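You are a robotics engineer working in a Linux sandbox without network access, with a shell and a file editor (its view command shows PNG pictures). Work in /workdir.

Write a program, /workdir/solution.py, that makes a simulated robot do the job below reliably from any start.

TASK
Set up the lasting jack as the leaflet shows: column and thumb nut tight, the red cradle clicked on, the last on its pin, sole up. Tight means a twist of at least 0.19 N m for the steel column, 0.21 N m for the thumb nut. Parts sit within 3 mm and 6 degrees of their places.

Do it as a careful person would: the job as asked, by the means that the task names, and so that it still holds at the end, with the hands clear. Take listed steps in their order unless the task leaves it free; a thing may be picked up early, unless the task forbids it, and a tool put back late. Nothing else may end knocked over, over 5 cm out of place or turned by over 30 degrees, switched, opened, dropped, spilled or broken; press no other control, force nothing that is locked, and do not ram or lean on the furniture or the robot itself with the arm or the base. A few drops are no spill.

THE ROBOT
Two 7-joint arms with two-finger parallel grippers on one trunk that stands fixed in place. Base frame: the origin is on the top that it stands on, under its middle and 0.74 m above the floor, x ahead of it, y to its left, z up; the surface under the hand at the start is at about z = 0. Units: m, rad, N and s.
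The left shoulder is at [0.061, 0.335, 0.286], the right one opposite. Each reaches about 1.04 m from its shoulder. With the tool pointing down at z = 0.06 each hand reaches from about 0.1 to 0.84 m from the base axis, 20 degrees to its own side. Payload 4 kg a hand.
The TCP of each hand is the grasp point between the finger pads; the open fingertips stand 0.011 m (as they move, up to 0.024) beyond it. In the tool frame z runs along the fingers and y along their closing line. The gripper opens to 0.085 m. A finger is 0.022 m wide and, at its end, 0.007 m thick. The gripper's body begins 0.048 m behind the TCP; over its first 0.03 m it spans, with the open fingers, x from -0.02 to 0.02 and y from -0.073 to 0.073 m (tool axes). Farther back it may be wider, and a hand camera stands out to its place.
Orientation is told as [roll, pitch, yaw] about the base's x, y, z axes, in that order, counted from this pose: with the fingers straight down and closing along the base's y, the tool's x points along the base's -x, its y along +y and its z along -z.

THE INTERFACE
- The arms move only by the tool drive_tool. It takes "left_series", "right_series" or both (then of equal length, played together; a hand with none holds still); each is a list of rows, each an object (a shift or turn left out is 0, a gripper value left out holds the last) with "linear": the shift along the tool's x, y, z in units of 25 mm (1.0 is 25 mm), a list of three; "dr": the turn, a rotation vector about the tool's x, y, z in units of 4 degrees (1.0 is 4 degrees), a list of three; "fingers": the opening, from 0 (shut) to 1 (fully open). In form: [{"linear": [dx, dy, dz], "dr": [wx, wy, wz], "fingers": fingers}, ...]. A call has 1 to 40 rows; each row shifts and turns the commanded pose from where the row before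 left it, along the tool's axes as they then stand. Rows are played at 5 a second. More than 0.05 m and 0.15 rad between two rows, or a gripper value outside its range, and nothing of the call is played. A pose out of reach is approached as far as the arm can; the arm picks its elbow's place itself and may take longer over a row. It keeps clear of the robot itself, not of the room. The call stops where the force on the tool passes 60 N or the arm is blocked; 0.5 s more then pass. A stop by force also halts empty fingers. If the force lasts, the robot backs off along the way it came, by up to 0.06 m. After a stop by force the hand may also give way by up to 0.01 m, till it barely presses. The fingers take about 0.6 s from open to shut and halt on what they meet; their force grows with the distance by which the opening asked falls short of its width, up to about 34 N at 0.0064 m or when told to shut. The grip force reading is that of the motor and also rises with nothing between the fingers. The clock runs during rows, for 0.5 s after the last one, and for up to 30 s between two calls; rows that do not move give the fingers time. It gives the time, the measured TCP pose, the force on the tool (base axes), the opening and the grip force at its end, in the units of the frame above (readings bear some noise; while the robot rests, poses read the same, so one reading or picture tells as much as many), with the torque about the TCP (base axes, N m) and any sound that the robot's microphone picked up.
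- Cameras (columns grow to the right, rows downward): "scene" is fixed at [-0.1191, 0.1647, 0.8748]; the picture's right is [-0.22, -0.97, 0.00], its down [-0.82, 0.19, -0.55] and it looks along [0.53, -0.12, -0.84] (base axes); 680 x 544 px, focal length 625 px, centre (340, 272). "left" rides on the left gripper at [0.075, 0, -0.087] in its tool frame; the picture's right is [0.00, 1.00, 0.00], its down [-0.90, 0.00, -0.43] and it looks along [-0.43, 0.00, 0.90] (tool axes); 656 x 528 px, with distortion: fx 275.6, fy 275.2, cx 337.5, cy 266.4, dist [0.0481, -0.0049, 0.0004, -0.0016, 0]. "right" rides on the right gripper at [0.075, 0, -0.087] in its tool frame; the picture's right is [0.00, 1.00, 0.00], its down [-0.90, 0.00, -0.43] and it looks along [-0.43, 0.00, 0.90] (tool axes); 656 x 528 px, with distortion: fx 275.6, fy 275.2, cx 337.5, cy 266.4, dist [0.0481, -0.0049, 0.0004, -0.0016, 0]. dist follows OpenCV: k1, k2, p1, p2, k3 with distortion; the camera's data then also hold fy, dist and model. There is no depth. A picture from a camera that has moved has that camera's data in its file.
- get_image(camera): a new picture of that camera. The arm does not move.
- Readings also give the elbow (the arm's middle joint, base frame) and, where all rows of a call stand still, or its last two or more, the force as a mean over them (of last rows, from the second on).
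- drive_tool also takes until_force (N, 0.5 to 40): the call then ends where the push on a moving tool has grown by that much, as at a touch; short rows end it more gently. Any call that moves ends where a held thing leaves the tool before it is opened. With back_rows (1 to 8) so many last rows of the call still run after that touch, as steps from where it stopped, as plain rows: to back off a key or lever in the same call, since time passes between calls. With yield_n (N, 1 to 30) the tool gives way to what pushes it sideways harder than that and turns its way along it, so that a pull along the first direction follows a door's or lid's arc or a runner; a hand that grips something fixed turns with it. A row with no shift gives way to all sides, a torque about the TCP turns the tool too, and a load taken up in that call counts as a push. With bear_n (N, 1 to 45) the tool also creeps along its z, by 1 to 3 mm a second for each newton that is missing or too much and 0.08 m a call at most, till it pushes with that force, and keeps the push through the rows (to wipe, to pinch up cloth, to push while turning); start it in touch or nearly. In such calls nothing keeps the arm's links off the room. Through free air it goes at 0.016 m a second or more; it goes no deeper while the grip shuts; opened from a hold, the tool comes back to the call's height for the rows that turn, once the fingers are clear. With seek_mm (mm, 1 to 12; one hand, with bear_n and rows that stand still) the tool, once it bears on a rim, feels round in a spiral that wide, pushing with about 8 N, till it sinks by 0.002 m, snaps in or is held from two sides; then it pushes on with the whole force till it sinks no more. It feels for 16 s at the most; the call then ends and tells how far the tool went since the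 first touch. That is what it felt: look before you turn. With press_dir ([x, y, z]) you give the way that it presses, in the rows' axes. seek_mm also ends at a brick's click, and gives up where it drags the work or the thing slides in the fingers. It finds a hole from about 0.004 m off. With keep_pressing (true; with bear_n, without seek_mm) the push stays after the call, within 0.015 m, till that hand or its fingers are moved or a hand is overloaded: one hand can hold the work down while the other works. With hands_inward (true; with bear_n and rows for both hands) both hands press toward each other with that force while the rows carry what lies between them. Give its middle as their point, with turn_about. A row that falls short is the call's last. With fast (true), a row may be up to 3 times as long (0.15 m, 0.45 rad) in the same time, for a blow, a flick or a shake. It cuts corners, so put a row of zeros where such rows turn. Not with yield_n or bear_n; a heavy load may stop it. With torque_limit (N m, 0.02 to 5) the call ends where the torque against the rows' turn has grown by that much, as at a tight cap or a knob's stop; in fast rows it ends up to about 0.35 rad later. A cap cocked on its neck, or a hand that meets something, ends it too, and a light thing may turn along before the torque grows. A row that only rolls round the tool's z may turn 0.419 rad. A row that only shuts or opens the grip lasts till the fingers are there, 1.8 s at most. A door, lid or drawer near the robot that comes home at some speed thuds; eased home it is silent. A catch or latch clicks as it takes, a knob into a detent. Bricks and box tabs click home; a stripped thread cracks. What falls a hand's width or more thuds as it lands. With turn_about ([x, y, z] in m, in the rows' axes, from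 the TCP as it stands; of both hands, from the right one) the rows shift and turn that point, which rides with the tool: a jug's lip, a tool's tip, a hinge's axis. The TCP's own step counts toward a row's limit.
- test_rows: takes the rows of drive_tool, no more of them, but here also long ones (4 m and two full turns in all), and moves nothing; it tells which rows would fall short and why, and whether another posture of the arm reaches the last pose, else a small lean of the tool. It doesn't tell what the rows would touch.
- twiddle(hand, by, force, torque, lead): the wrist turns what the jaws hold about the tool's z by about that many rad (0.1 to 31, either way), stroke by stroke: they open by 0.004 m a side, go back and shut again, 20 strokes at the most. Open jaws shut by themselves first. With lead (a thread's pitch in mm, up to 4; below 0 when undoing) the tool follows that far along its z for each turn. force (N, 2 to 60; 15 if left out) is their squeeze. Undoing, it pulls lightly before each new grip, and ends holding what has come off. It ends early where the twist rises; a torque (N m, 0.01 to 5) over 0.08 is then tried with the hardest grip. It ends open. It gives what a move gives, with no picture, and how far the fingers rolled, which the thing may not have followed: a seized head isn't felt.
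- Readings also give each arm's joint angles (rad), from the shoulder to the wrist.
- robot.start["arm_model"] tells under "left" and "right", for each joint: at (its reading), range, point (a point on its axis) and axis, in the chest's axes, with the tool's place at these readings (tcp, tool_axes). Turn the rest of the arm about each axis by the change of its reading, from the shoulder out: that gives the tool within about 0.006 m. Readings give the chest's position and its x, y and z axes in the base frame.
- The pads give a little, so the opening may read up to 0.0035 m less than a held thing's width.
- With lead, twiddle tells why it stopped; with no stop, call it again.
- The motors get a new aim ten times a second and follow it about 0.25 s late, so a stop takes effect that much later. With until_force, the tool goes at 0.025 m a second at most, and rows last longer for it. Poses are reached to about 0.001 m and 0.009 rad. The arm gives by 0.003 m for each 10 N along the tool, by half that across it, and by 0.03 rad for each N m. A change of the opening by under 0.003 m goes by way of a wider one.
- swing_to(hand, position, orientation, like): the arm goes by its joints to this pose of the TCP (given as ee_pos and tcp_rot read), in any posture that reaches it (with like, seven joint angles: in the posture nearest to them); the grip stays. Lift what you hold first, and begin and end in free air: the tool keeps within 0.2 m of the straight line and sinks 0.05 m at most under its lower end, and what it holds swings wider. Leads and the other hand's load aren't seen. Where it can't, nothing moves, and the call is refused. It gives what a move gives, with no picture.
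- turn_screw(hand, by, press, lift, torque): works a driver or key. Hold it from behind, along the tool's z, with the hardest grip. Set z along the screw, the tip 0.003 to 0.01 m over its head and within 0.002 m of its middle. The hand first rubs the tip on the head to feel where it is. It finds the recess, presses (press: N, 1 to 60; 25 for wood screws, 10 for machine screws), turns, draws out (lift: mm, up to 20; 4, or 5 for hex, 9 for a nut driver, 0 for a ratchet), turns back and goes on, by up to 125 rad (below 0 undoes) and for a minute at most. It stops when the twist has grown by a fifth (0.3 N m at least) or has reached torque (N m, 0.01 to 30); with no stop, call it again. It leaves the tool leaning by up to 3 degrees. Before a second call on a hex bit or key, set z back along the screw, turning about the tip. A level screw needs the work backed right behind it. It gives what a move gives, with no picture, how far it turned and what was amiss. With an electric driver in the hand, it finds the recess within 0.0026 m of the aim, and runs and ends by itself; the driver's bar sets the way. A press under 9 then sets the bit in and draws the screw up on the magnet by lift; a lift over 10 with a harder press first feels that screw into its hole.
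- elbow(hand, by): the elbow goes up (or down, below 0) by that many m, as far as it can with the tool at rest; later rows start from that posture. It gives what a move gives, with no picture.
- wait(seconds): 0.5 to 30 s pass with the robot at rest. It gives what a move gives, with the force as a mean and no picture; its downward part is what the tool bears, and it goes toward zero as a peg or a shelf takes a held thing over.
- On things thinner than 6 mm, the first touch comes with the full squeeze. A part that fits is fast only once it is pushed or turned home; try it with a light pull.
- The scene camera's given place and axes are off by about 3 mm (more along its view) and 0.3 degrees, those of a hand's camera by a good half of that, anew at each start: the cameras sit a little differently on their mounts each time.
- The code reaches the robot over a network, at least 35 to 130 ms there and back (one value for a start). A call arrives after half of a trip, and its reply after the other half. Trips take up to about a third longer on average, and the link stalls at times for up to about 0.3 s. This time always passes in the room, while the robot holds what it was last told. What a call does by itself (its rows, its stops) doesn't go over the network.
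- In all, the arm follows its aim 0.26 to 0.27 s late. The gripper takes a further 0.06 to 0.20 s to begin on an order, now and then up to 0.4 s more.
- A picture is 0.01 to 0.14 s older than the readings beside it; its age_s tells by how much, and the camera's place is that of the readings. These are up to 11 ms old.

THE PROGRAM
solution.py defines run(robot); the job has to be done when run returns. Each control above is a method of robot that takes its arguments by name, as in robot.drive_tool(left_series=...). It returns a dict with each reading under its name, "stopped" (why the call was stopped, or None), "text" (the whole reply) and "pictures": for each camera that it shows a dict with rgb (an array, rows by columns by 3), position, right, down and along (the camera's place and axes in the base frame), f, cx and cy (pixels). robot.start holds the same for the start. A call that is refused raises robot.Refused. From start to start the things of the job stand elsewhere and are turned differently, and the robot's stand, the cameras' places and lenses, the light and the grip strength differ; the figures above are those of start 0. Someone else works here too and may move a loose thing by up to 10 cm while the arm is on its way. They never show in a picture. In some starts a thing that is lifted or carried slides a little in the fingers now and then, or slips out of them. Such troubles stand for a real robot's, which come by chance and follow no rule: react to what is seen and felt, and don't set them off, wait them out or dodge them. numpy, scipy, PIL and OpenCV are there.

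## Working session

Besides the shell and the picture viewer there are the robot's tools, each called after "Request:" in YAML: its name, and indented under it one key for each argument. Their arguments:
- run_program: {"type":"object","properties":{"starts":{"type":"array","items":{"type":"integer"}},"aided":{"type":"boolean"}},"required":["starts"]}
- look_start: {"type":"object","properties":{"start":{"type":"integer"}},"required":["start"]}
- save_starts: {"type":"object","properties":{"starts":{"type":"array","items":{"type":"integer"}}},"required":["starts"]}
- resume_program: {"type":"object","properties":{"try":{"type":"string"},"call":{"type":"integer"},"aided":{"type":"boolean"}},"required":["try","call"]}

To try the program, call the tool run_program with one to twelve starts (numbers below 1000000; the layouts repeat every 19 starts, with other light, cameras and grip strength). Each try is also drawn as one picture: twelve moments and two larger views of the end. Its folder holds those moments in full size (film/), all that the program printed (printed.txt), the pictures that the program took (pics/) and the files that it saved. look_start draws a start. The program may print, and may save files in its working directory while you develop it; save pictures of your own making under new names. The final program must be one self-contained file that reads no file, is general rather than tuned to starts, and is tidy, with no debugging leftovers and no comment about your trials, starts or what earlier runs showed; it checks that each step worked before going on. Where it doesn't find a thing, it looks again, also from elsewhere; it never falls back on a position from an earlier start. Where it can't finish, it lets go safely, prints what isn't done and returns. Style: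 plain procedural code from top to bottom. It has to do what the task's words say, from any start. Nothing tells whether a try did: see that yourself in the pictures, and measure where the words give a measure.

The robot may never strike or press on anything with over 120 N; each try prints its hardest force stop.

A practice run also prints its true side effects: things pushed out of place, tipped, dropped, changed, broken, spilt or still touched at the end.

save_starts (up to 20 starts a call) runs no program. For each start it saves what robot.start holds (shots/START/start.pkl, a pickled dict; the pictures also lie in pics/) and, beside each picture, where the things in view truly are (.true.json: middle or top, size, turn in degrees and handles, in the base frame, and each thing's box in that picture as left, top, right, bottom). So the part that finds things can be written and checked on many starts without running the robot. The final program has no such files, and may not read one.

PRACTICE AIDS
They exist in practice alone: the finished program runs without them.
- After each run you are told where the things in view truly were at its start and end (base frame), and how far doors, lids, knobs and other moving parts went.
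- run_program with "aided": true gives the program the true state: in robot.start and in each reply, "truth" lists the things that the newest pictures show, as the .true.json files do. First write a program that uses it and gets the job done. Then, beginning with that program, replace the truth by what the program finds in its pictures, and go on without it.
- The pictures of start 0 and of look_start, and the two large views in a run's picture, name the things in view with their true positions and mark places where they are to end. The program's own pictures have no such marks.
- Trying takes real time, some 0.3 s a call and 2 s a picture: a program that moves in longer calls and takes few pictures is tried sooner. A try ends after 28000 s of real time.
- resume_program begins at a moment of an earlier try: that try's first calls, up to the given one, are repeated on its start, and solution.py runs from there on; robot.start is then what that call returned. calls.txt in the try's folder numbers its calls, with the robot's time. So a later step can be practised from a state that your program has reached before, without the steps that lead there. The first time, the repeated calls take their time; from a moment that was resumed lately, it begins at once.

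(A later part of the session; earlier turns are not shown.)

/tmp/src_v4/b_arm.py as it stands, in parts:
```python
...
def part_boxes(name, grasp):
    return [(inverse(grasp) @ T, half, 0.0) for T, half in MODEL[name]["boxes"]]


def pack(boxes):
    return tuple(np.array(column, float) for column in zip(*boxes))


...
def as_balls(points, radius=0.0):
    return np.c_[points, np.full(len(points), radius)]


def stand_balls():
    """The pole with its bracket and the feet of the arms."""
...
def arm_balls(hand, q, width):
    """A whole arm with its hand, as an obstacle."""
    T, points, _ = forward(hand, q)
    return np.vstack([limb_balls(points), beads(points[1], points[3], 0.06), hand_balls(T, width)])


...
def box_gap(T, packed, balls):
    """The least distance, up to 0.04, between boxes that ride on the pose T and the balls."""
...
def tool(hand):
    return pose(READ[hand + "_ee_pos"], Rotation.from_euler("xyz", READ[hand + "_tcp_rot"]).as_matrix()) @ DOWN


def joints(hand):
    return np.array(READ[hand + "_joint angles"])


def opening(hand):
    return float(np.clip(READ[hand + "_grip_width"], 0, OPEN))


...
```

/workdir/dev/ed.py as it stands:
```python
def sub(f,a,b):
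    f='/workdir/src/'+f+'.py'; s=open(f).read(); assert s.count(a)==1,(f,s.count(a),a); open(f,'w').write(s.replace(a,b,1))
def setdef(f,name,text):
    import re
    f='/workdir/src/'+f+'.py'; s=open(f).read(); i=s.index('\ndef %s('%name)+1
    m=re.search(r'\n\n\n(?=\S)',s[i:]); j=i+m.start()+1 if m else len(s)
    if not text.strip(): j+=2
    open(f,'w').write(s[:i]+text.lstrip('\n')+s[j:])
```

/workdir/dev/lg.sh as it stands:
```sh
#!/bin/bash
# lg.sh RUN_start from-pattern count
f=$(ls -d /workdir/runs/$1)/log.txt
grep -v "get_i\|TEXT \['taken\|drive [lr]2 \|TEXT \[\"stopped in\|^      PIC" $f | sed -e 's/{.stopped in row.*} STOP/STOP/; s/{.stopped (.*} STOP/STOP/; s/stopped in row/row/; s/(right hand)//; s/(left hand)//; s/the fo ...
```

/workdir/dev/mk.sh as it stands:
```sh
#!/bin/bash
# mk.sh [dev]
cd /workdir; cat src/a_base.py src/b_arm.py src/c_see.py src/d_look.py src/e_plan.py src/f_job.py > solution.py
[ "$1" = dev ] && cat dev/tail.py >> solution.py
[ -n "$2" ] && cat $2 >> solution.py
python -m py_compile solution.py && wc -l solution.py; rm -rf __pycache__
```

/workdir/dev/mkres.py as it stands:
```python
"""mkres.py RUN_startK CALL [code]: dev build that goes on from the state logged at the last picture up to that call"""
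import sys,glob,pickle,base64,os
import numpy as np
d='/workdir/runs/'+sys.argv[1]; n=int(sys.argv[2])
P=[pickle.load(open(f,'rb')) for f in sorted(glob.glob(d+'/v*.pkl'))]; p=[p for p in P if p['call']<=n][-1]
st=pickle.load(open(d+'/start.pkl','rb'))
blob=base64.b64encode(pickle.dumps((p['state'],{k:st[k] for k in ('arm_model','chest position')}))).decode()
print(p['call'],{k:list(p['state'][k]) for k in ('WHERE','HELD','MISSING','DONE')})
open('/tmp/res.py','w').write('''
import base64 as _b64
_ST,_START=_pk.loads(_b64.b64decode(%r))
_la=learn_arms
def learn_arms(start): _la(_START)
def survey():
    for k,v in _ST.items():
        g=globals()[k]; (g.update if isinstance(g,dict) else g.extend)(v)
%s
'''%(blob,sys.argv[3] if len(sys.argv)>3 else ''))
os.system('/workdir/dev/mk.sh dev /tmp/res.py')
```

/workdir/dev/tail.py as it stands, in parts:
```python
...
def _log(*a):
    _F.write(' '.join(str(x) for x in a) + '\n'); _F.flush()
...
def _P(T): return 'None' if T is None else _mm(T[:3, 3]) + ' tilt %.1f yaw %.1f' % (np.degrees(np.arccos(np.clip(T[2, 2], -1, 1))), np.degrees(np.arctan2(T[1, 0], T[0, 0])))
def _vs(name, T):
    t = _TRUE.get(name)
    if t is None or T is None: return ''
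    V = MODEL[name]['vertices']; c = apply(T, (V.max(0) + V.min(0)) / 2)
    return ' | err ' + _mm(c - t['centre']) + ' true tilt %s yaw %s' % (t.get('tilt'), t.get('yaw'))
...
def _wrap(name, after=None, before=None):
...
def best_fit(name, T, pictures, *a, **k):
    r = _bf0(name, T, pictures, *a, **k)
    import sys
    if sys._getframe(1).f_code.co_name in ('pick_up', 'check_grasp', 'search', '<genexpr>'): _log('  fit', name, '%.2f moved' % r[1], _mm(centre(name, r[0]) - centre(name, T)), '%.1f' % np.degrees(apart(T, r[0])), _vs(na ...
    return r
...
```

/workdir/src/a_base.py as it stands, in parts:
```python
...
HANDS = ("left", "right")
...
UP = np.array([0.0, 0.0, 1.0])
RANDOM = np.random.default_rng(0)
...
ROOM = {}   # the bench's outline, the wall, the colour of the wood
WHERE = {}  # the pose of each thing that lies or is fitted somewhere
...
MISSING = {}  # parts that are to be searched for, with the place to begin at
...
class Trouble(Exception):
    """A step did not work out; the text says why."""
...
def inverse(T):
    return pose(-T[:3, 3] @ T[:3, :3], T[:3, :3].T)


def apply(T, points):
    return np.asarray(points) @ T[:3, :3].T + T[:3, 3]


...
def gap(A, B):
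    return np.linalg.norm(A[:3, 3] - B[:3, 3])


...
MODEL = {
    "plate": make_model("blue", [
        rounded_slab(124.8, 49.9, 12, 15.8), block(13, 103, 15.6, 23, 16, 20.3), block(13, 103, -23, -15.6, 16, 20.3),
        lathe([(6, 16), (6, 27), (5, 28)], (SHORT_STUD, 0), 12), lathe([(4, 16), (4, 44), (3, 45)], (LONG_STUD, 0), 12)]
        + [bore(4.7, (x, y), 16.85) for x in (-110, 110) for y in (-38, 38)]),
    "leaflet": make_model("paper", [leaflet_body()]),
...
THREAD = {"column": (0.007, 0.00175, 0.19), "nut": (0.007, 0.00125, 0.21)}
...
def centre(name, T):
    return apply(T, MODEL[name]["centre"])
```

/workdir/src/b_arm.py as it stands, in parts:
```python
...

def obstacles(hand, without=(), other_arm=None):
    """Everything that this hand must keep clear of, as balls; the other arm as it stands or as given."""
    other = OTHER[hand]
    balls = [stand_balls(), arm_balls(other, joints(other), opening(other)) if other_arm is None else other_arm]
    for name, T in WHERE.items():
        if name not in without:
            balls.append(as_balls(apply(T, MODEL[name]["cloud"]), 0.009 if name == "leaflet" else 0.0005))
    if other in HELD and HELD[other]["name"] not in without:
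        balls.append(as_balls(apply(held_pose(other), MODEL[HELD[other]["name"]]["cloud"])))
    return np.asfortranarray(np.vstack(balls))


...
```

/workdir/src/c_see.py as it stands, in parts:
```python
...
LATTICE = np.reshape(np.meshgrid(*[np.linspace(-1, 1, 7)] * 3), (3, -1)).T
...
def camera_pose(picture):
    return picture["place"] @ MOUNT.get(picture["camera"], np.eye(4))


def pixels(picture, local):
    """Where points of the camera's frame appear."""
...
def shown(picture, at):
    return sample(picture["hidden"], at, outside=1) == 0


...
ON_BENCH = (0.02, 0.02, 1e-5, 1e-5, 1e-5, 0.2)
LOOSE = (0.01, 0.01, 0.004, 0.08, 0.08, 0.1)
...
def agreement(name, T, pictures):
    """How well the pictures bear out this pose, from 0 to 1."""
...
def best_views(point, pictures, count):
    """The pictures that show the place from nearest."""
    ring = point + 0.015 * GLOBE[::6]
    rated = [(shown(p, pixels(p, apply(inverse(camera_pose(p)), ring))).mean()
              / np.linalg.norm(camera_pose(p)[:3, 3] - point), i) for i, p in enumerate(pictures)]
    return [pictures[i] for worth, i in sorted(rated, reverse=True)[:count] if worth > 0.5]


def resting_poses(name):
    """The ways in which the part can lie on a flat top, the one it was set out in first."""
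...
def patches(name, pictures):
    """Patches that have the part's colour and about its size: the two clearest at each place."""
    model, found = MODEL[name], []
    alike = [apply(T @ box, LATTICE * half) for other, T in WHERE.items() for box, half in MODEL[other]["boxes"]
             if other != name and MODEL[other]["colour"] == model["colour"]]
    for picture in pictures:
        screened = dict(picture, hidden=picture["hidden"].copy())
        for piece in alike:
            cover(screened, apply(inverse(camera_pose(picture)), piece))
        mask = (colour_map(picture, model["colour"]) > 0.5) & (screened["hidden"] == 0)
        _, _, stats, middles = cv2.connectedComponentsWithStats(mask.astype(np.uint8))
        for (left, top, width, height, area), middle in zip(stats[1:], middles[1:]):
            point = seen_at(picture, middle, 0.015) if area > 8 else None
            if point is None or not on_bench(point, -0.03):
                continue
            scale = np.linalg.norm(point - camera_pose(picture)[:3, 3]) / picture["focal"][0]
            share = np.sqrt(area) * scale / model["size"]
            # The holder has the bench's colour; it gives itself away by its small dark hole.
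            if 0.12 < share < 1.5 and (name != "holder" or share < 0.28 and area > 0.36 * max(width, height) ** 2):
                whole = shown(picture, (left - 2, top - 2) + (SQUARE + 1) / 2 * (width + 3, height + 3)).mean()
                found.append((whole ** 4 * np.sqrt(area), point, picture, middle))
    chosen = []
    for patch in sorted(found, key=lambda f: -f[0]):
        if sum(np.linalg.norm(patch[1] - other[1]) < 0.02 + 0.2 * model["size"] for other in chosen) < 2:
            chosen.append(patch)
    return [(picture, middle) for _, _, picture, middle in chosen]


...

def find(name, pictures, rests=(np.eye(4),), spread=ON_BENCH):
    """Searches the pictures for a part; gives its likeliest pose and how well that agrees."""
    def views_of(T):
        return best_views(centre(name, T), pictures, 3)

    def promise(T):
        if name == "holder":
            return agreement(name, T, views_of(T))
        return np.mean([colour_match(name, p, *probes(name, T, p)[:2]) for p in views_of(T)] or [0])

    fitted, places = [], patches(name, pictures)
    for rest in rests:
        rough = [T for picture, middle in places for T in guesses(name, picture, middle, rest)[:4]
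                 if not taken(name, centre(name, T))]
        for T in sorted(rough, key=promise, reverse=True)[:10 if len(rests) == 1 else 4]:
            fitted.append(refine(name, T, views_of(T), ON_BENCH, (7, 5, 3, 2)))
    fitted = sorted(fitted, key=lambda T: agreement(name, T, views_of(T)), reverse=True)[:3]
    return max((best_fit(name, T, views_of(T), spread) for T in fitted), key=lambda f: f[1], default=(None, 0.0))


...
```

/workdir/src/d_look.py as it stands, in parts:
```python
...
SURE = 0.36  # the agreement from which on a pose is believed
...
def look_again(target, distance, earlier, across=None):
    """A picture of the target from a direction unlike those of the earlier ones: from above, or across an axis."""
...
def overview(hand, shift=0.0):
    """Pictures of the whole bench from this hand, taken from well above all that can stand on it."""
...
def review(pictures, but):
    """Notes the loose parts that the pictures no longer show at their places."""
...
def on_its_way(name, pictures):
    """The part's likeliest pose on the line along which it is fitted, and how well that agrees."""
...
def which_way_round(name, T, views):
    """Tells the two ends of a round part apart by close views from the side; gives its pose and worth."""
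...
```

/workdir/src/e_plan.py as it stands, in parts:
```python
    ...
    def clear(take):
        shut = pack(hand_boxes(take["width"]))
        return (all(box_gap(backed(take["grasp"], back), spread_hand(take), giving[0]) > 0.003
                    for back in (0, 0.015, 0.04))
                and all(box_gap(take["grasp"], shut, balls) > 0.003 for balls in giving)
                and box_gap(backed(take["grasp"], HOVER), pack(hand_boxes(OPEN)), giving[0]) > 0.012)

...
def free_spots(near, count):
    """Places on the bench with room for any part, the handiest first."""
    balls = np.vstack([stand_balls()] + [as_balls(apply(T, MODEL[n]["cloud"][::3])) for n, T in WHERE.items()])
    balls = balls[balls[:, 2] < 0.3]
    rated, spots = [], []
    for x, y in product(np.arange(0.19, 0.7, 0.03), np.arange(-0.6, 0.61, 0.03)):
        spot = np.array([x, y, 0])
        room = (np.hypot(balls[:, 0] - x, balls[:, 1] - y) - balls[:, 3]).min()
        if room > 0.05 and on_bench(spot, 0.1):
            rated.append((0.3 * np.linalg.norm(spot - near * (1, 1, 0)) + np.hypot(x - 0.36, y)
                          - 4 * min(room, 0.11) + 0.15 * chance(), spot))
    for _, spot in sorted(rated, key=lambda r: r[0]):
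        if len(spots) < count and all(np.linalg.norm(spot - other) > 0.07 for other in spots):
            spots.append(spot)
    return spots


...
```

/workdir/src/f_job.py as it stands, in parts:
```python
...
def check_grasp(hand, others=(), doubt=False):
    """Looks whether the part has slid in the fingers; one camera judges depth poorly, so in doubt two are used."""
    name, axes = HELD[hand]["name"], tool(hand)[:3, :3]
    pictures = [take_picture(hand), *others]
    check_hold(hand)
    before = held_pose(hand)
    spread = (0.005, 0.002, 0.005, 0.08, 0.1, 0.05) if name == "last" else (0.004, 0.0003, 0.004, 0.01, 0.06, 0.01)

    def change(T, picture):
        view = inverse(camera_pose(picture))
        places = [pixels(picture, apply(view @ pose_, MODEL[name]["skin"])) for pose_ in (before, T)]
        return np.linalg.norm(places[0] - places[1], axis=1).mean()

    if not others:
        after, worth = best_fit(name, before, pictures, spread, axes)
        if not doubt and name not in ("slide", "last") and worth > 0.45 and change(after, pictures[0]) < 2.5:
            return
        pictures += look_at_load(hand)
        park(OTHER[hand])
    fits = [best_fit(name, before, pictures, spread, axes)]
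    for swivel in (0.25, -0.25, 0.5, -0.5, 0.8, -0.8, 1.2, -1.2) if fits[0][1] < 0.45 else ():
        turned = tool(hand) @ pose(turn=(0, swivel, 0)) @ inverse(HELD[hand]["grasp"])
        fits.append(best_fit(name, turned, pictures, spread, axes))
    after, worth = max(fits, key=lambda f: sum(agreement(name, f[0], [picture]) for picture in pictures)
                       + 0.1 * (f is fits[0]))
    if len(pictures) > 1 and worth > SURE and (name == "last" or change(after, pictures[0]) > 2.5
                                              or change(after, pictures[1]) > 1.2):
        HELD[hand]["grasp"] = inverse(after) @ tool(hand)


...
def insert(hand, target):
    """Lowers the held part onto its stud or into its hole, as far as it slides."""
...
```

```bash
cd /workdir; for s in 20 19; do echo == $s; grep "FLIP\|which_way\|^< search\|TROUBLE\|^< plan_for\|^< find column\|^< find nut\|^< confirm" runs/027_start$s/log.txt | grep -v "travel TR\|pass_over TR\|put_down TR\|pick_up TR\|search TR" | sed 's/ q \[.*//' | cut -c1-150; done
```

```text
== 20
< find column [149.8 294.1 -0.0] tilt 0.0 yaw 0.0 0.71 | err [-0.2 0.1 -0.5] true tilt 0 yaw 25.0 cpu 3.2
< find nut [408.8 -20.9 -0.0] tilt 0.0 yaw 0.0 0.75 | err [-0.2 0.1 -0.0] true tilt 0 yaw -84.0 cpu 1.7
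!! go_in TROUBLE the fingers met something on their way to the column
< plan_for column column ['rest', 'useful'] right w33 tilt 29
!! fit TROUBLE the column did not lie as expected
< find column [215.0 309.0 15.9] tilt 89.7 yaw 46.2 0.76 | err [2.2 2.2 0.1] true tilt 89 yaw -130.0 cpu 1.7
< find column [211.9 305.7 15.9] tilt 89.7 yaw 48.0 0.81 | err [-0.2 -0.2 0.1] true tilt 89 yaw -130.0 cpu 2.8
< which_way_round column [212.4 305.9 15.9] tilt 89.7 yaw 48.0 0.86 | err [0.3 0.0 0.1] true tilt 89 yaw -130.0 cpu 0.8
< search column[212.4 305.9 15.9] tilt 89.7 yaw 48.0 | err [0.3 0.0 0.1] true tilt 89 yaw -130.0 cpu 6.2
< plan_for column column ['rest', 'useful'] right w33 tilt 6
< plan_for column column [] left w33 tilt 0
< confirm column cpu 0.1
< plan_for pin pin [] right w9 tilt 0
< confirm pin cpu 0.1
< plan_for slide slide [] right w18 tilt 0
< confirm slide cpu 0.1
< plan_for spacer spacer [] right w26 tilt 0
< confirm spacer cpu 0.1
FLIPPED nut
< find nut [430.6 -1.5 -0.0] tilt 0.0 yaw 0.0 0.78 | err [0.6 -0.5 -0.0] true tilt 180 yaw 84.0 cpu 1.7
< find nut [430.1 -0.9 18.0] tilt 180.0 yaw 0.0 0.72 | err [0.1 0.1 -0.0] true tilt 180 yaw 84.0 cpu 3.4
< which_way_round nut [430.8 -1.4 18.0] tilt 180.0 yaw 0.0 0.70 | err [0.8 -0.4 0.0] true tilt 180 yaw 84.0 cpu 1.8
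< search nut[430.8 -1.4 18.0] tilt 180.0 yaw 0.0 | err [0.8 -0.4 0.0] true tilt 180 yaw 84.0 cpu 8.2
< plan_for nut nut ['takes'] left w32 tilt 0
< confirm nut cpu 0.1
< plan_for cradle cradle [] left w22 tilt 0
< confirm cradle cpu 0.1
< plan_for last last ['takes'] right w55 tilt 0
< confirm last cpu 0.7
== 19
< find column [537.7 -14.1 0.0] tilt 0.0 yaw 0.0 0.59 | err [-0.3 -0.1 -0.5] true tilt 0 yaw 78.0 cpu 3.1
< find nut [118.0 -21.8 0.0] tilt 0.0 yaw 0.0 0.69 | err [-0.0 0.2 0.0] true tilt 0 yaw 37.0 cpu 2.2
< find column [420.7 58.4 15.8] tilt 0.0 yaw -0.0 0.35 | err [500.7 445.4 37.3] true tilt 89 yaw -138.0 cpu 2.4
< find column [774.3 -471.5 15.9] tilt 89.7 yaw 170.8 0.34 | err [858.7 -47.2 0.1] true tilt 89 yaw -138.0 cpu 3.3
< find column [407.3 49.3 15.8] tilt 0.0 yaw 0.0 0.26 | err [487.3 436.3 37.3] true tilt 89 yaw -138.0 cpu 4.6
< find column [844.3 123.6 -0.0] tilt 0.0 yaw 0.0 0.40 | err [924.3 510.6 21.5] true tilt 89 yaw -138.0 cpu 5.3
< find column [393.1 75.6 15.8] tilt 0.0 yaw 0.0 0.23 | err [473.1 462.6 37.3] true tilt 89 yaw -138.0 cpu 7.0
< find column [-112.7 -54.8 15.9] tilt 89.7 yaw -90.8 0.43 | err [-70.2 331.1 0.1] true tilt 89 yaw -138.0 cpu 8.6
< find column [1058.4 -269.5 15.9] tilt 89.7 yaw 49.1 0.30 | err [1167.8 94.2 0.1] true tilt 89 yaw -138.0 cpu 12.7
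< find column [-54.5 -342.0 75.0] tilt 180.0 yaw 0.0 0.25 | err [25.5 45.0 21.5] true tilt 89 yaw -138.0 cpu 11.6
< find column [-53.4 -413.6 15.9] tilt 89.7 yaw -136.5 0.76 | err [-0.4 -0.5 0.1] true tilt 89 yaw -138.0 cpu 7.6
!! fit TROUBLE the column was not found
< find column [438.2 59.5 31.7] tilt 89.7 yaw -91.5 0.47 | err [480.7 445.8 15.9] true tilt 89 yaw -138.0 cpu 2.4
< find column [564.1 340.2 75.0] tilt 180.0 yaw 0.0 0.35 | err [644.1 727.2 21.5] true tilt 89 yaw -138.0 cpu 4.0
< find column [406.7 77.6 90.8] tilt 180.0 yaw -0.0 0.24 | err [486.7 464.6 37.3] true tilt 89 yaw -138.0 cpu 4.6
< find column [360.7 56.7 31.7] tilt 89.7 yaw 94.2 0.29 | err [478.0 448.1 15.9] true tilt 89 yaw -138.0 cpu 5.5
< search column[360.1 59.5 25.1] tilt 89.5 yaw 86.6 | err [477.6 446.7 9.4] true tilt 89 yaw -138.0 cpu 27.3
< plan_for column column ['takes'] left w75 tilt 0
!! fit TROUBLE the column did not lie as expected
< find column [413.4 95.3 15.8] tilt 0.0 yaw -0.0 0.34 | err [493.4 482.3 37.3] true tilt 89 yaw -138.0 cpu 1.5
< find column [689.8 -350.9 15.9] tilt 89.7 yaw 12.9 0.39 | err [779.7 -0.1 0.1] true tilt 89 yaw -138.0 cpu 2.9
< find column [419.3 100.5 90.8] tilt 180.0 yaw 0.0 0.31 | err [499.3 487.5 37.3] true tilt 89 yaw -138.0 cpu 4.2
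< find column [721.5 251.1 75.0] tilt 180.0 yaw 0.0 0.31 | err [801.5 638.1 21.5] true tilt 89 yaw -138.0 cpu 4.9
< find column [376.5 9.2 31.7] tilt 89.7 yaw 179.2 0.24 | err [455.4 433.6 15.9] true tilt 89 yaw -138.0 cpu 8.3
< find column [399.1 51.4 15.8] tilt 0.0 yaw 0.0 0.26 | err [479.1 438.4 37.3] true tilt 89 yaw -138.0 cpu 8.5
< find column [1058.2 -285.2 15.9] tilt 89.7 yaw 55.2 0.39 | err [1169.9 81.8 0.1] true tilt 89 yaw -138.0 cpu 11.0
< find column [399.1 51.4 15.8] tilt 0.0 yaw 0.0 0.26 | err [479.1 438.4 37.3] true tilt 89 yaw -138.0 cpu 12.5
< find column [410.5 40.3 15.8] tilt 0.0 yaw -0.0 0.24 | err [490.5 427.3 37.3] true tilt 89 yaw -138.0 cpu 11.1
!! fit TROUBLE the column was not found
< find column [419.2 70.8 15.8] tilt 0.0 yaw -0.0 0.33 | err [499.2 457.8 37.3] true tilt 89 yaw -138.0 cpu 1.9
< find column [748.8 169.5 -0.0] tilt 0.0 yaw 0.0 0.29 | err [828.8 556.5 21.5] true tilt 89 yaw -138.0 cpu 4.1
< find column [374.4 75.2 90.8] tilt 180.0 yaw -0.0 0.26 | err [454.4 462.2 37.3] true tilt 89 yaw -138.0 cpu 3.5
< find column [369.4 80.9 90.8] tilt 180.0 yaw 0.0 0.22 | err [449.4 467.9 37.3] true tilt 89 yaw -138.0 cpu 4.0
< find column [-144.8 23.0 75.0] tilt 180.0 yaw -0.0 0.25 | err [-64.8 410.0 21.5] true tilt 89 yaw -138.0 cpu 6.8
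< find column [-52.2 -321.9 0.0] tilt 0.0 yaw -0.0 0.34 | err [27.8 65.1 21.5] true tilt 89 yaw -138.0 cpu 8.4
< find column [-29.6 -357.7 15.9] tilt 89.7 yaw -76.6 0.38 | err [14.3 19.0 0.1] true tilt 89 yaw -138.0 cpu 11.6
< find column [-107.5 -362.0 15.9] tilt 89.7 yaw 44.2 0.81 | err [-0.2 -0.7 0.1] true tilt 89 yaw -138.0 cpu 11.5
< find column [-107.2 -361.5 15.9] tilt 89.7 yaw 43.9 0.74 | err [-0.1 -0.4 0.1] true tilt 89 yaw -138.0 cpu 11.8
< which_way_round column [-53.1 -413.4 16.3] tilt 90.3 yaw 43.4 0.75 | err [-0.1 -0.3 0.1] true tilt 89 yaw -138.0 cpu 2.1
< search column[-53.1 -413.4 16.3] tilt 90.3 yaw 43.4 | err [-0.1 -0.3 0.1] true tilt 89 yaw -138.0 cpu 104.1
< plan_for column column ['rest', 'useful'] right w33 tilt 37
!! fit TROUBLE the column slipped out of the fingers
< find column [62.3 -300.0 75.0] tilt 180.0 yaw -0.0 0.37 | err [159.3 88.0 21.5] true tilt 89 yaw 49.0 cpu 0.4
< find column [62.3 -300.0 75.0] tilt 180.0 yaw -0.0 0.37 | err [159.3 88.0 21.5] true tilt 89 yaw 49.0 cpu 0.4
< find column [62.3 -300.0 75.0] tilt 180.0 yaw -0.0 0.37 | err [159.3 88.0 21.5] true tilt 89 yaw 49.0 cpu 0.4
< find column [62.3 -300.0 75.0] tilt 180.0 yaw -0.0 0.37 | err [159.3 88.0 21.5] true tilt 89 yaw 49.0 cpu 0.4
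< find column [378.3 58.5 90.8] tilt 180.0 yaw -0.0 0.39 | err [475.3 446.5 37.3] true tilt 89 yaw 49.0 cpu 6.7
< which_way_round column [376.9 54.9 90.8] tilt 180.0 yaw 0.0 0.00 | err [473.9 442.9 37.3] true tilt 89 yaw 49.0 cpu 1.1
< find column [425.2 100.2 31.7] tilt 89.7 yaw -70.8 0.34 | err [487.3 474.4 15.9] true tilt 89 yaw 49.0 cpu 7.0
< find column [1057.9 -285.6 15.9] tilt 89.7 yaw 55.6 0.38 | err [1186.7 82.5 0.1] true tilt 89 yaw 49.0 cpu 10.5
< find column [379.5 42.3 15.8] tilt 0.0 yaw 0.0 0.29 | err [476.5 430.3 37.3] true tilt 89 yaw 49.0 cpu 10.5
< find column [-143.3 24.5 75.0] tilt 180.0 yaw -0.0 0.23 | err [-46.3 412.5 21.5] true tilt 89 yaw 49.0 cpu 10.8
!! fit TROUBLE the column was not found
< find column [-125.5 -363.8 15.9] tilt 89.7 yaw 46.1 0.85 | err [-0.4 -0.5 0.1] true tilt 89 yaw 49.0 cpu 0.4
< find column [-69.5 -413.6 15.9] tilt 89.7 yaw -134.8 0.79 | err [-0.2 -0.4 0.1] true tilt 89 yaw 49.0 cpu 0.6
< which_way_round column [-69.2 -413.6 15.9] tilt 89.7 yaw -135.2 0.69 | err [0.3 -0.2 0.1] true tilt 89 yaw 49.0 cpu 2.4
< search column[-69.2 -413.6 15.9] tilt 89.7 yaw -135.2 | err [0.3 -0.2 0.1] true tilt 89 yaw 49.0 cpu 25.9
< plan_for column column ['rest', 'useful'] right w33 tilt 29
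< plan_for column column [] left w33 tilt 0
< confirm column cpu 0.1
< plan_for pin pin [] left w9 tilt 0
< confirm pin cpu 0.1
< plan_for slide slide [] right w18 tilt 0
< confirm slide cpu 0.2
< plan_for spacer spacer [] right w26 tilt 0
< confirm spacer cpu 0.1
!! fit TROUBLE the right arm was stopped on its way: stopped (right hand): the held thing left the tool; the commanded pose is now the measured one
< find nut None 0.00 cpu 0.0
< find nut None 0.00 cpu 0.0
< find nut [300.5 -152.0 15.6] tilt 90.0 yaw -151.2 0.52 | err [-5.2 11.2 6.6] true tilt 0 yaw -20.0 cpu 1.6
< find nut [310.0 -171.2 -0.0] tilt 0.0 yaw 0.0 0.79 | err [0.0 -0.2 -0.0] true tilt 0 yaw -20.0 cpu 1.9
< find nut [310.2 -170.8 -0.0] tilt 0.0 yaw 0.0 0.75 | err [0.2 0.2 -0.0] true tilt 0 yaw -20.0 cpu 5.4
< find nut [310.2 -171.0 -0.0] tilt 0.0 yaw 0.0 0.75 | err [0.2 0.0 -0.0] true tilt 0 yaw -20.0 cpu 5.1
< which_way_round nut [309.8 -172.0 0.0] tilt 0.0 yaw 0.0 0.70 | err [-0.2 -1.0 0.0] true tilt 0 yaw -20.0 cpu 1.3
< search nut[308.5 -170.8 2.5] tilt 6.5 yaw 0.1 | err [-0.5 0.0 2.4] true tilt 0 yaw -20.0 cpu 18.7
< plan_for nut nut [] right w32 tilt 6
!! fit TROUBLE the nut slipped out of the fingers
< find nut [320.8 -103.1 15.6] tilt 90.0 yaw 127.7 0.69 | err [4.7 6.4 6.6] true tilt 180 yaw -67.0 cpu 1.0
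< find nut [309.1 -115.3 18.0] tilt 180.0 yaw -0.0 0.66 | err [0.1 -0.3 -0.0] true tilt 180 yaw -67.0 cpu 2.2
< which_way_round nut [309.3 -116.3 18.0] tilt 180.0 yaw -0.0 0.73 | err [0.3 -1.3 -0.0] true tilt 180 yaw -67.0 cpu 1.1
< search nut[309.3 -116.3 18.0] tilt 180.0 yaw -0.0 | err [0.3 -1.3 -0.0] true tilt 180 yaw -67.0 cpu 5.5
< plan_for nut nut ['takes'] right w32 tilt 0
!! fit TROUBLE the nut slipped out of the fingers
< find nut [219.6 -83.4 -0.0] tilt 0.0 yaw -0.0 0.82 | err [0.6 0.6 -0.0] true tilt 180 yaw -94.0 cpu 0.9
< find nut [219.4 -83.9 18.0] tilt 180.0 yaw -0.0 0.71 | err [0.4 0.1 0.0] true tilt 180 yaw -94.0 cpu 2.2
< which_way_round nut [218.7 -84.3 18.0] tilt 180.0 yaw -0.0 0.71 | err [-0.3 -0.3 0.0] true tilt 180 yaw -94.0 cpu 1.4
< search nut[218.7 -84.3 18.0] tilt 180.0 yaw -0.0 | err [-0.3 -0.3 0.0] true tilt 180 yaw -94.0 cpu 5.7
< plan_for nut nut ['takes'] left w32 tilt 0
!! fit TROUBLE the nut slipped out of the fingers
< find nut [272.0 -5.8 15.6] tilt 90.0 yaw -177.6 0.63 | err [-2.6 8.2 6.6] true tilt 180 yaw -92.0 cpu 1.0
< find nut [275.6 -22.2 18.0] tilt 180.0 yaw -0.0 0.63 | err [0.6 0.8 -0.0] true tilt 180 yaw -92.0 cpu 2.6
< which_way_round nut [275.0 -22.9 18.0] tilt 180.0 yaw -0.0 0.66 | err [0.0 0.1 -0.0] true tilt 180 yaw -92.0 cpu 2.5
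< search nut[275.0 -22.9 18.0] tilt 180.0 yaw -0.0 | err [0.0 0.1 -0.0] true tilt 180 yaw -92.0 cpu 7.6
< plan_for nut nut ['takes'] left w32 tilt 0
< confirm nut cpu 0.1
< plan_for cradle cradle [] right w22 tilt 0
< confirm cradle cpu 0.1
< plan_for last last ['takes'] left w55 tilt 0
!! fit TROUBLE the last slipped out of the fingers
< search last[330.7 276.6 50.5] tilt 153.5 yaw -62.1 | err [0.1 0.2 -1.1] true tilt 153 yaw 28.0 cpu 5.7
< plan_for last last [] left w55 tilt 6
!! fit TROUBLE the last slipped out of the fingers
< search last[425.0 180.5 32.4] tilt 108.8 yaw -162.8 | err [1.0 0.4 0.6] true tilt 108 yaw -82.0 cpu 5.1
< plan_for last last ['takes'] right w31 tilt 19
< confirm pin cpu 0.9
< confirm pin cpu 0.8
< confirm last cpu 0.4
```

```bash
cd /workdir; dev/lg.sh 027_start20 "> pick_up" 34 180;  dev/lg.sh 027_start19 "> pick_up" 26 150
```

```text
> pick_up right column [149.8 294.1 -0.0] tilt 0.0 yaw 0.0 
   #55 156.7 swing r p[274.8 164.2 170.8] r[-5.3 0.9 -90.7] F[-0.3,-0.5,0.6] T[0.01,-0.01,-0.02] w85.5 g0   
   #56 162.5 swing r p[176.2 294.2 125.7] r[0.1 -11.5 179.9] F[-0.3,0.0,-0.6] T[0.0,0.01,0.02] w85.5 g0   
  fit column 0.68 moved [0.6 0.4 -0.0] 0.0  | err [0.4 0.5 -0.5] true tilt 0 yaw 25.0
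   #59 165.5 drive r3 p[176.3 294.1 125.8] r[0.0 -11.5 179.9] F[-0.5,-0.5,0.9] T[0.03,0.0,0.01] w39.2 g0   
   #60 168.9 drive r6 p[163.9 293.9 71.5] r[0.0 -11.5 179.9] F[-0.1,-0.3,-0.4] T[-0.01,0.05,0.0] w39.2 g0 {'until_force': 6}  
   #61 170.3 drive r4 p[166.4 295.1 71.6] r[0.1 -11.5 179.9] F[-0.1,-0.5,-0.3] T[-0.01,-0.04,0.01] w39.2 g0 {'until_force': 6}  
   #62 171.8 drive r4 p[164.9 294.6 72.8] r[-0.2 -11.3 -179.8] F[0.4,-0.9,-0.5] T[-0.01,0.0,0.02] w39.2 g0 {'until_force': 6}  
   #63 174.4 drive r5 p[159.5 293.8 38.0] r[-0.2 -11.3 -179.8] F[0.3,-0.3,-0.3] T[0.0,0.0,0.01] w39.2 g0 {'until_force': 6}  
   #64 175.8 drive r4 p[158.8 294.6 37.8] r[0.2 -11.7 -179.8] F[0.0,-0.1,0.2] T[0.01,0.03,-0.02] w39.2 g0 {'until_force': 6}  
   #65 177.3 drive r3 p[158.8 294.5 37.6] r[0.2 -11.7 179.7] F[0.0,-0.6,-0.8] T[0.04,-0.02,0.0] w35.1 g38   
< close_on column w 35.1 [150.4 294.5 -0.0] tilt 0.0 yaw 0.0 | err [0.4 0.5 -0.5] true tilt 0 yaw 25.0 cpu 0.0
   #66 185.8 drive r12 p[159.5 294.5 216.9] r[0.2 -11.6 179.7] F[0.2,-0.3,-4.2] T[-0.01,-0.03,-0.02] w35.1 g39 {'until_force': 14}  
< pick_up column missing [] cpu 0.6
> pass_over right 
   #67 190.0 swing r p[216.9 161.2 157.1] r[-26.6 -39.8 -148.3] F[0.0,-0.2,-3.8] T[0.01,0.0,0.0] w35.1 g38   
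   #68 193.7 swing r p[272.1 86.7 182.7] r[-74.4 -21.0 -136.0] F[-0.7,-0.7,-3.3] T[0.03,-0.03,0.0] w35.1 g39   
   #69 197.4 swing r p[378.5 -2.1 211.2] r[-89.1 9.6 -173.8] F[-0.1,-0.2,-4.4] T[0.02,-0.04,-0.04] w35.1 g39   
   #70 199.5 swing l p[488.5 245.8 383.4] r[22.6 10.0 -170.3] F[-0.4,0.5,0.8] T[0.02,-0.03,0.0] w85.0 g0   
   #71 201.5 swing l p[398.9 159.2 240.1] r[42.9 -37.5 -166.4] F[0.0,-0.1,0.2] T[-0.01,0.01,-0.02] w85.0 g0   
   #72 203.5 swing l p[381.0 110.6 211.5] r[85.1 -80.4 179.1] F[0.5,0.5,-0.1] T[0.0,0.0,0.01] w85.0 g0   
> check_grasp right column 
  fit column 0.23 moved [0.7 2.7 -0.0] 2.9  | err [0.9 2.6 -0.0] true tilt 91 yaw -6.0
  fit column 0.22 moved [1.9 -1.3 0.4] 2.1  | err [2.6 0.6 0.5] true tilt 91 yaw -6.0
  fit column 0.37 moved [-3.6 -2.7 -0.7] 0.9  | err [-3.4 -4.9 -0.7] true tilt 91 yaw -6.0
  fit column 0.25 moved [-4.2 1.1 -0.3] 1.0  | err [-2.6 4.9 -0.0] true tilt 91 yaw -6.0
  fit column 0.34 moved [2.4 4.7 0.3] 1.4  | err [3.2 0.5 0.4] true tilt 91 yaw -6.0
  fit column 0.23 moved [-1.5 -1.6 0.1] 0.2  | err [1.8 4.0 0.6] true tilt 91 yaw -6.0
  fit column 0.23 moved [10.7 -2.8 1.9] 3.9  | err [12.7 -9.1 2.2] true tilt 91 yaw -6.0
  fit column 0.53 moved [-17.0 -7.2 -3.7] 2.3  | err [-10.7 -0.1 -2.7] true tilt 91 yaw -6.0
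  fit column 0.33 moved [-0.7 6.2 -0.2] 1.5  | err [3.9 -2.3 0.6] true tilt 91 yaw -6.0
< check_grasp part moved in tool axes [-10.5 0.8 0.6] [-0.3 -66.5 0.3] | err [-10.7 -0.1 -2.7] true tilt 91 yaw -6.0 -> [394.4 10.4 213.5] tilt 99.5 yaw -72.3 cpu 3.6
   #77 211.6 swing l p[402.2 160.1 241.0] r[43.5 -37.3 -166.2] F[-0.2,-0.2,0.3] T[-0.03,0.03,0.02] w85.0 g0   
   #78 213.6 swing l p[490.4 246.9 386.2] r[23.1 10.2 -170.2] F[0.8,-0.8,-1.0] T[0.01,0.03,0.02] w85.0 g0   
   #79 216.4 swing l p[467.4 328.9 701.1] r[-0.2 59.5 179.9] F[0.7,0.5,0.6] T[0.03,0.03,-0.04] w85.0 g0   
> pick_up right column [537.7 -14.1 0.0] tilt 0.0 yaw 0.0 
   #56 163.2 swing r p[538.2 -14.0 159.9] r[0.0 -0.2 -105.0] F[0.5,0.7,-0.4] T[0.02,0.0,0.0] w85.4 g0   
  fit column 0.57 moved [0.5 -0.0 0.0] 0.0  | err [0.2 -0.1 -0.5] true tilt 0 yaw 78.0
   #59 166.1 drive r3 p[537.8 -13.7 160.1] r[0.1 -0.2 -105.0] F[-0.2,-0.7,-0.3] T[-0.01,-0.01,0.01] w47.3 g0   
   #60 169.5 drive r6 p[537.7 -14.3 104.3] r[-0.3 0.2 -105.0] F[0.7,-0.6,-0.4] T[0.0,0.0,0.0] w47.3 g0 {'until_force': 6}  
   #61 172.1 drive r5 p[536.7 -13.7 71.4] r[0.1 0.1 -105.0] F[0.5,-0.1,0.4] T[-0.06,-0.02,-0.02] w47.3 g0 {'until_force': 6}  
   #62 173.4 drive r4 p[539.6 -14.6 69.6] r[0.1 0.1 -105.0] F[-0.7,0.8,0.5] T[0.01,-0.04,0.01] w47.3 g0 {'until_force': 6}  
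   #63 174.8 drive r4 p[538.5 -13.6 69.3] r[0.1 0.1 -105.0] F[0.1,0.5,0.5] T[0.02,0.03,0.02] w47.3 g0 {'until_force': 6}  
   #64 176.2 drive r4 p[538.5 -15.2 69.5] r[-0.3 -0.2 -105.0] F[-0.1,-0.7,-0.5] T[-0.05,0.01,-0.02] w47.3 g0 {'until_force': 6}  
   #65 177.7 drive r4 p[538.5 -13.5 69.4] r[0.1 0.1 -105.0] F[1.2,0.1,-1.0] T[0.01,0.0,-0.02] w47.3 g0 {'until_force': 6}  
   #66 179.5 drive r3 p[538.4 -13.2 69.4] r[0.3 -0.1 -105.0] F[1.1,-0.3,-0.5] T[0.04,0.02,-0.02] w32.9 g45   
< close_on column w 32.9 [538.2 -14.1 0.0] tilt 0.0 yaw 0.0 | err [0.2 -0.1 -0.5] true tilt 0 yaw 78.0 cpu 0.0
   #67 182.3 drive r5 p[538.9 -13.2 109.0] r[0.3 -0.1 -105.0] F[-0.4,0.4,-4.7] T[0.03,-0.04,-0.02] w32.9 g45 {'until_force': 14}  
< pick_up column missing [] cpu 0.4
> pass_over right 
   #68 186.4 swing r p[538.5 -13.3 188.8] r[0.3 -0.1 -105.0] F[-0.4,0.1,-0.1] T[0.0,-0.01,-0.01] w0.0 g32   
!! travel TROUBLE the column slipped out of the fingers
!! pass_over TROUBLE the column slipped out of the fingers
> free_hands  
   #69 188.0 drive r3 p[538.5 -13.3 188.6] r[0.3 -0.1 -105.0] F[0.5,0.7,0.4] T[-0.01,-0.03,-0.03] w30.0 g0   
   #70 189.3 drive r4 p[538.3 -13.2 199.6] r[0.3 -0.1 -105.0] F[0.0,-0.4,0.6] T[-0.01,-0.02,-0.02] w30.0 g0   
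< free_hands  cpu 0.0
> fit =========== column 
> search column 
   #71 191.2 drive r3 p[538.3 -13.2 199.5] r[0.3 -0.1 -105.0] F[0.0,-0.6,-0.3] T[0.03,0.02,0.01] w85.2 g0   
   #72 192.6 swing r p[530.6 -28.4 227.4] r[0.2 0.0 -119.8] F[-0.1,-0.4,-1.0] T[-0.01,0.02,0.02] w85.2 g0   
  fit column 0.32 moved [4.7 -0.6 0.0] 0.0  | err [496.6 444.9 37.3] true tilt 89 yaw -138.0
```

```bash
cd /workdir; cat > /tmp/e.py <<'E'
import sys; sys.path.insert(0,'/workdir/dev')
from ed import *
setdef('d_look','search','''
def examine(name, T, views):
    """Settles from close views how a part lies; gives its pose and how well that agrees."""
    T, worth = best_fit(name, T, views)
    if name in THREAD and worth > SURE:
        T, worth = which_way_round(name, T, views)
    if box_gap(T, pack(part_boxes(name, np.eye(4))), standing_things()) < 0.01:
        # It may be propped up by its neighbour.
        propped, better = best_fit(name, T, views, LOOSE)
        if better > agreement(name, T, views) + 0.06 and apply(propped, MODEL[name]["vertices"])[:, 2].min() > -0.002:
            return propped, better
    return T, worth


def look_at_unseen(pictures):
    """A list with a picture of a wide patch of the bench that none of these pictures shows, if there is one."""
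    ticks = [np.arange(low + 0.02, high, 0.03) for low, high in ROOM["bench"].T]
    cells = apply(WHERE["plate"], np.reshape(np.meshgrid(*ticks, [0.01]), (3, -1)).T)
    for picture in pictures:
        local = apply(inverse(camera_pose(picture)), cells)
        cells = cells[~shown(picture, pixels(picture, local)) | (np.linalg.norm(local, axis=1) > 0.7)]
    crowd = (np.linalg.norm(cells[:, None] - cells, axis=2) < 0.12).sum(1)
    for cell in cells[np.argsort(-crowd * RANDOM.uniform(0.2, 1, len(cells)))[:25]]:
        picture = look_again(cell, 0.35, [])
        if picture:
            return picture
    return []


def sweeps(near, pictures):
    """Yields ever wider views: the place where a part was last known, the whole bench, its hidden corners."""
    yield look_again(near + 0.02 * UP, 0.3, [])
    yield look_again(near + 0.02 * UP, 0.4, pictures)
    for hand in HANDS:
        yield overview(hand, RANDOM.uniform(-0.04, 0.06))
    for _ in range(6):
        yield look_at_unseen(pictures)


def search(name):
    """Looks for a part until it is found, following up each likely sighting with close views."""
    rests, pictures, examined = resting_poses(name), [], []
    for stage, more in enumerate(sweeps(MISSING[name], pictures)):
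        pictures += more
        for _ in range(5 if more else 0):
            places = [centre(name, T) for T, _ in examined]
            T, worth = max(find(name, pictures, rests, places), on_its_way(name, pictures), key=lambda f: f[1])
            if worth < (0.42 if stage < 3 else 0.3) or any(gap(T, other) < 0.005 for other, _ in examined):
                break
            views = [p for p in best_views(centre(name, T), pictures, 3) if gap(camera_pose(p), T) < 0.45]
            closer = look_again(centre(name, T), 0.3, views) if len(views) < 2 else []
            pictures += closer
            if not closer:
                examined.append(examine(name, T, views) if views else (T, 0.0))
                if examined[-1][1] > 0.5:
                    break
        T, worth = max(examined, key=lambda f: f[1], default=(None, 0.0))
        if worth > (0.5 if stage < 5 else SURE):
            WHERE[name] = T
            del MISSING[name]
            review(pictures, name)
            return
    raise Trouble(f"the {name} was not found")
''')
sub('c_see','def find(name, pictures, rests=(np.eye(4),), spread=ON_BENCH):\n    """Searches the pictures for a part; gives','def find(name, pictures, rests=(np.eye(4),), ruled_out=()):\n    """Searches the pictures for a part; gives')
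sub('c_see','if not taken(name, centre(name, T))]','if not taken(name, centre(name, T), ruled_out)]')
sub('c_see','best_fit(name, T, views_of(T), spread) for T in fitted','best_fit(name, T, views_of(T)) for T in fitted')
setdef('c_see','taken','''
def taken(name, point, ruled_out):
    """Whether this place is ruled out, or known to be filled by the robot's stand or another part."""
    places = [centre(other, T) for other, T in WHERE.items() if other not in (name, "plate")] + list(ruled_out)
    balls = np.vstack([stand_balls(), as_balls(np.reshape(places, (-1, 3)), 0.02)])
    return np.any(np.linalg.norm(balls[:, :3] - point, axis=1) < balls[:, 3])
''')
sub('c_see','''    alike = [apply(T @ box, LATTICE * half) for other, T in WHERE.items() for box, half in MODEL[other]["boxes"]
             if other != name and MODEL[other]["colour"] == model["colour"]]
''','''    # Known things of the same colour are left out; the rails and studs on the plate are of steel.
    alike = [apply(T @ box, LATTICE * half) for other, T in WHERE.items()
             for k, (box, half) in enumerate(MODEL[other]["boxes"])
             if other != name and ("steel" if other == "plate" and k else MODEL[other]["colour"]) == model["colour"]]
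''')
sub('b_arm','''def obstacles(hand,''','''def standing_things(without=()):
    """The robot's stand and all that is known to be on the bench, as balls."""
    return np.vstack([stand_balls()] + [as_balls(apply(T, MODEL[name]["cloud"]), 0.009 if name == "leaflet" else 0.0005)
                                        for name, T in WHERE.items() if name not in without])


def obstacles(hand,''')
sub('b_arm','''    balls = [stand_balls(), arm_balls(other, joints(other), opening(other)) if other_arm is None else other_arm]
    for name, T in WHERE.items():
        if name not in without:
            balls.append(as_balls(apply(T, MODEL[name]["cloud"]), 0.009 if name == "leaflet" else 0.0005))
''','''    balls = [standing_things(without),
             arm_balls(other, joints(other), opening(other)) if other_arm is None else other_arm]
''')
sub('e_plan','''    balls = np.vstack([stand_balls()] + [as_balls(apply(T, MODEL[n]["cloud"][::3])) for n, T in WHERE.items()])
    balls = balls[balls[:, 2] < 0.3]
''','''    balls = standing_things()
    balls = balls[balls[:, 2] < 0.3]
''')
sub('f_job','''    after, worth = max(fits, key=lambda f: sum(agreement(name, f[0], [picture]) for picture in pictures)
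                       + 0.1 * (f is fits[0]))
''','''    after, worth = max(fits[:1] + [f for f in fits[1:] if f[1] > 0.55],
                       key=lambda f: sum(agreement(name, f[0], [picture]) for picture in pictures))
''')
E
python /tmp/e.py; grep -n "^> search" runs/027_start19/log.txt | head -3; sed -n 1,3p runs/027_start19/calls.txt; cat >> dev/tail.py <<'E'
_wrap('examine', lambda r, n, *a: '%s %s %.2f%s' % (n, _P(r[0]), r[1], _vs(n, r[0]))); _wrap('look_at_unseen', lambda r, p: len(r))
E
sed -i "s/'search', '<genexpr>')/'examine')/" dev/tail.py
python dev/mkres.py 027_start19 70 '
_s1=survey
def survey():
    _s1(); MISSING["column"]=WHERE.pop("column")[:3,3]
def assemble(): search("column")
'
```

```text
151:> search column 
300:> search column 
372:> search column 
1 1.4 s drive_tool
2 2.8 s drive_tool
3 7.6 s swing_to
2207 solution.py
58 {'WHERE': ['plate', 'leaflet', 'last', 'cradle', 'slide', 'column', 'nut', 'pin', 'spacer', 'holder'], 'HELD': [], 'MISSING': [], 'DONE': []}
```

Request:
resume_program:
  try: "027_start19"
  call: 70
  aided: true

```text
start 19: the program ran to its end; ended at 221 s after 15 calls; force stops 0; side effects: none; picture: runs/028_start19/film.png
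truly, at the start (base frame, m): brass pin middle [0.626, 0.162, 0.026], turned -67.0 degrees; toe slide middle [0.116, 0.174, 0.057], turned -100.0 degrees; black spacer middle [0.183, 0.194, 0.005], turned -64.0 degrees; green last middle [0.545, 0.282, 0.033], turned -95.0 degrees; steel column middle [0.538, -0.014, 0.038], turned 78.0 degrees; thumb nut middle [0.118, -0.022, 0.009], turned 37.0 degrees; toe cradle middle [0.322, 0.214, 0.011], turned 18.0 degrees; leaflet middle [0.413, -0.276, 0.133], turned -170.0 degrees
truly, at the end (base frame, m): brass pin middle [0.626, 0.162, 0.026], turned -67.0 degrees; toe slide middle [0.116, 0.174, 0.057], turned -100.0 degrees; black spacer middle [0.183, 0.194, 0.005], turned -64.0 degrees; green last middle [0.545, 0.282, 0.033], turned -95.0 degrees; steel column middle [0.516, -0.047, 0.016], turned 147.0 degrees; thumb nut middle [0.118, -0.022, 0.009], turned 37.0 degrees; toe cradle middle [0.322, 0.214, 0.011], turned 18.0 degrees
Not done: column, pin, slide, spacer, nut, cradle, last.
```

```bash
cd /workdir; cat > /tmp/x.py <<'E'
def assemble():
    for name in ('column', 'spacer', 'slide', 'pin'):
        T = WHERE.pop(name); MISSING[name] = np.array([0.35, -0.35 * np.sign(T[1, 3]), 0])
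        try: search(name)
        except Trouble: WHERE[name] = T; MISSING.clear()
    P = overview('left') + overview('right')
    for _ in range(5): P += look_at_unseen(P); _log('AT', _P(tool('left')), _P(tool('right')))
E
dev/mk.sh dev /tmp/x.py
```

```text
2200 solution.py
```

Request:
run_program:
  starts: [24]
  aided: true

```text
start 24: the program ran to its end; ended at 589 s after 213 calls; force stops 0; side effects: none; picture: runs/029_start24/film.png
truly, at the start (base frame, m): brass pin middle [0.177, 0.21, 0.026], turned 99.0 degrees; toe slide middle [0.194, -0.056, 0.057], turned -176.0 degrees; black spacer middle [0.383, -0.18, 0.005], turned 99.0 degrees; green last middle [0.178, 0.326, 0.033], turned 0.0 degrees; steel column middle [0.355, 0.04, 0.038], turned -77.0 degrees; thumb nut middle [0.25, -0.239, 0.009], turned 52.0 degrees; toe cradle middle [0.306, -0.149, 0.011], turned -152.0 degrees; leaflet middle [0.548, -0.039, 0.133], turned -90.0 degrees; pin holder middle [0.33, 0.33, 0.008], turned -85.0 degrees
truly, at the end (base frame, m): brass pin middle [0.177, 0.21, 0.026], turned 99.0 degrees; toe slide middle [0.194, -0.056, 0.057], turned -176.0 degrees; black spacer middle [0.383, -0.18, 0.005], turned 99.0 degrees; green last middle [0.178, 0.326, 0.033], turned 0.0 degrees; thumb nut middle [0.25, -0.239, 0.009], turned 52.0 degrees; toe cradle middle [0.306, -0.149, 0.011], turned -152.0 degrees
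Not done: column, pin, slide, spacer, nut, cradle, last.
```

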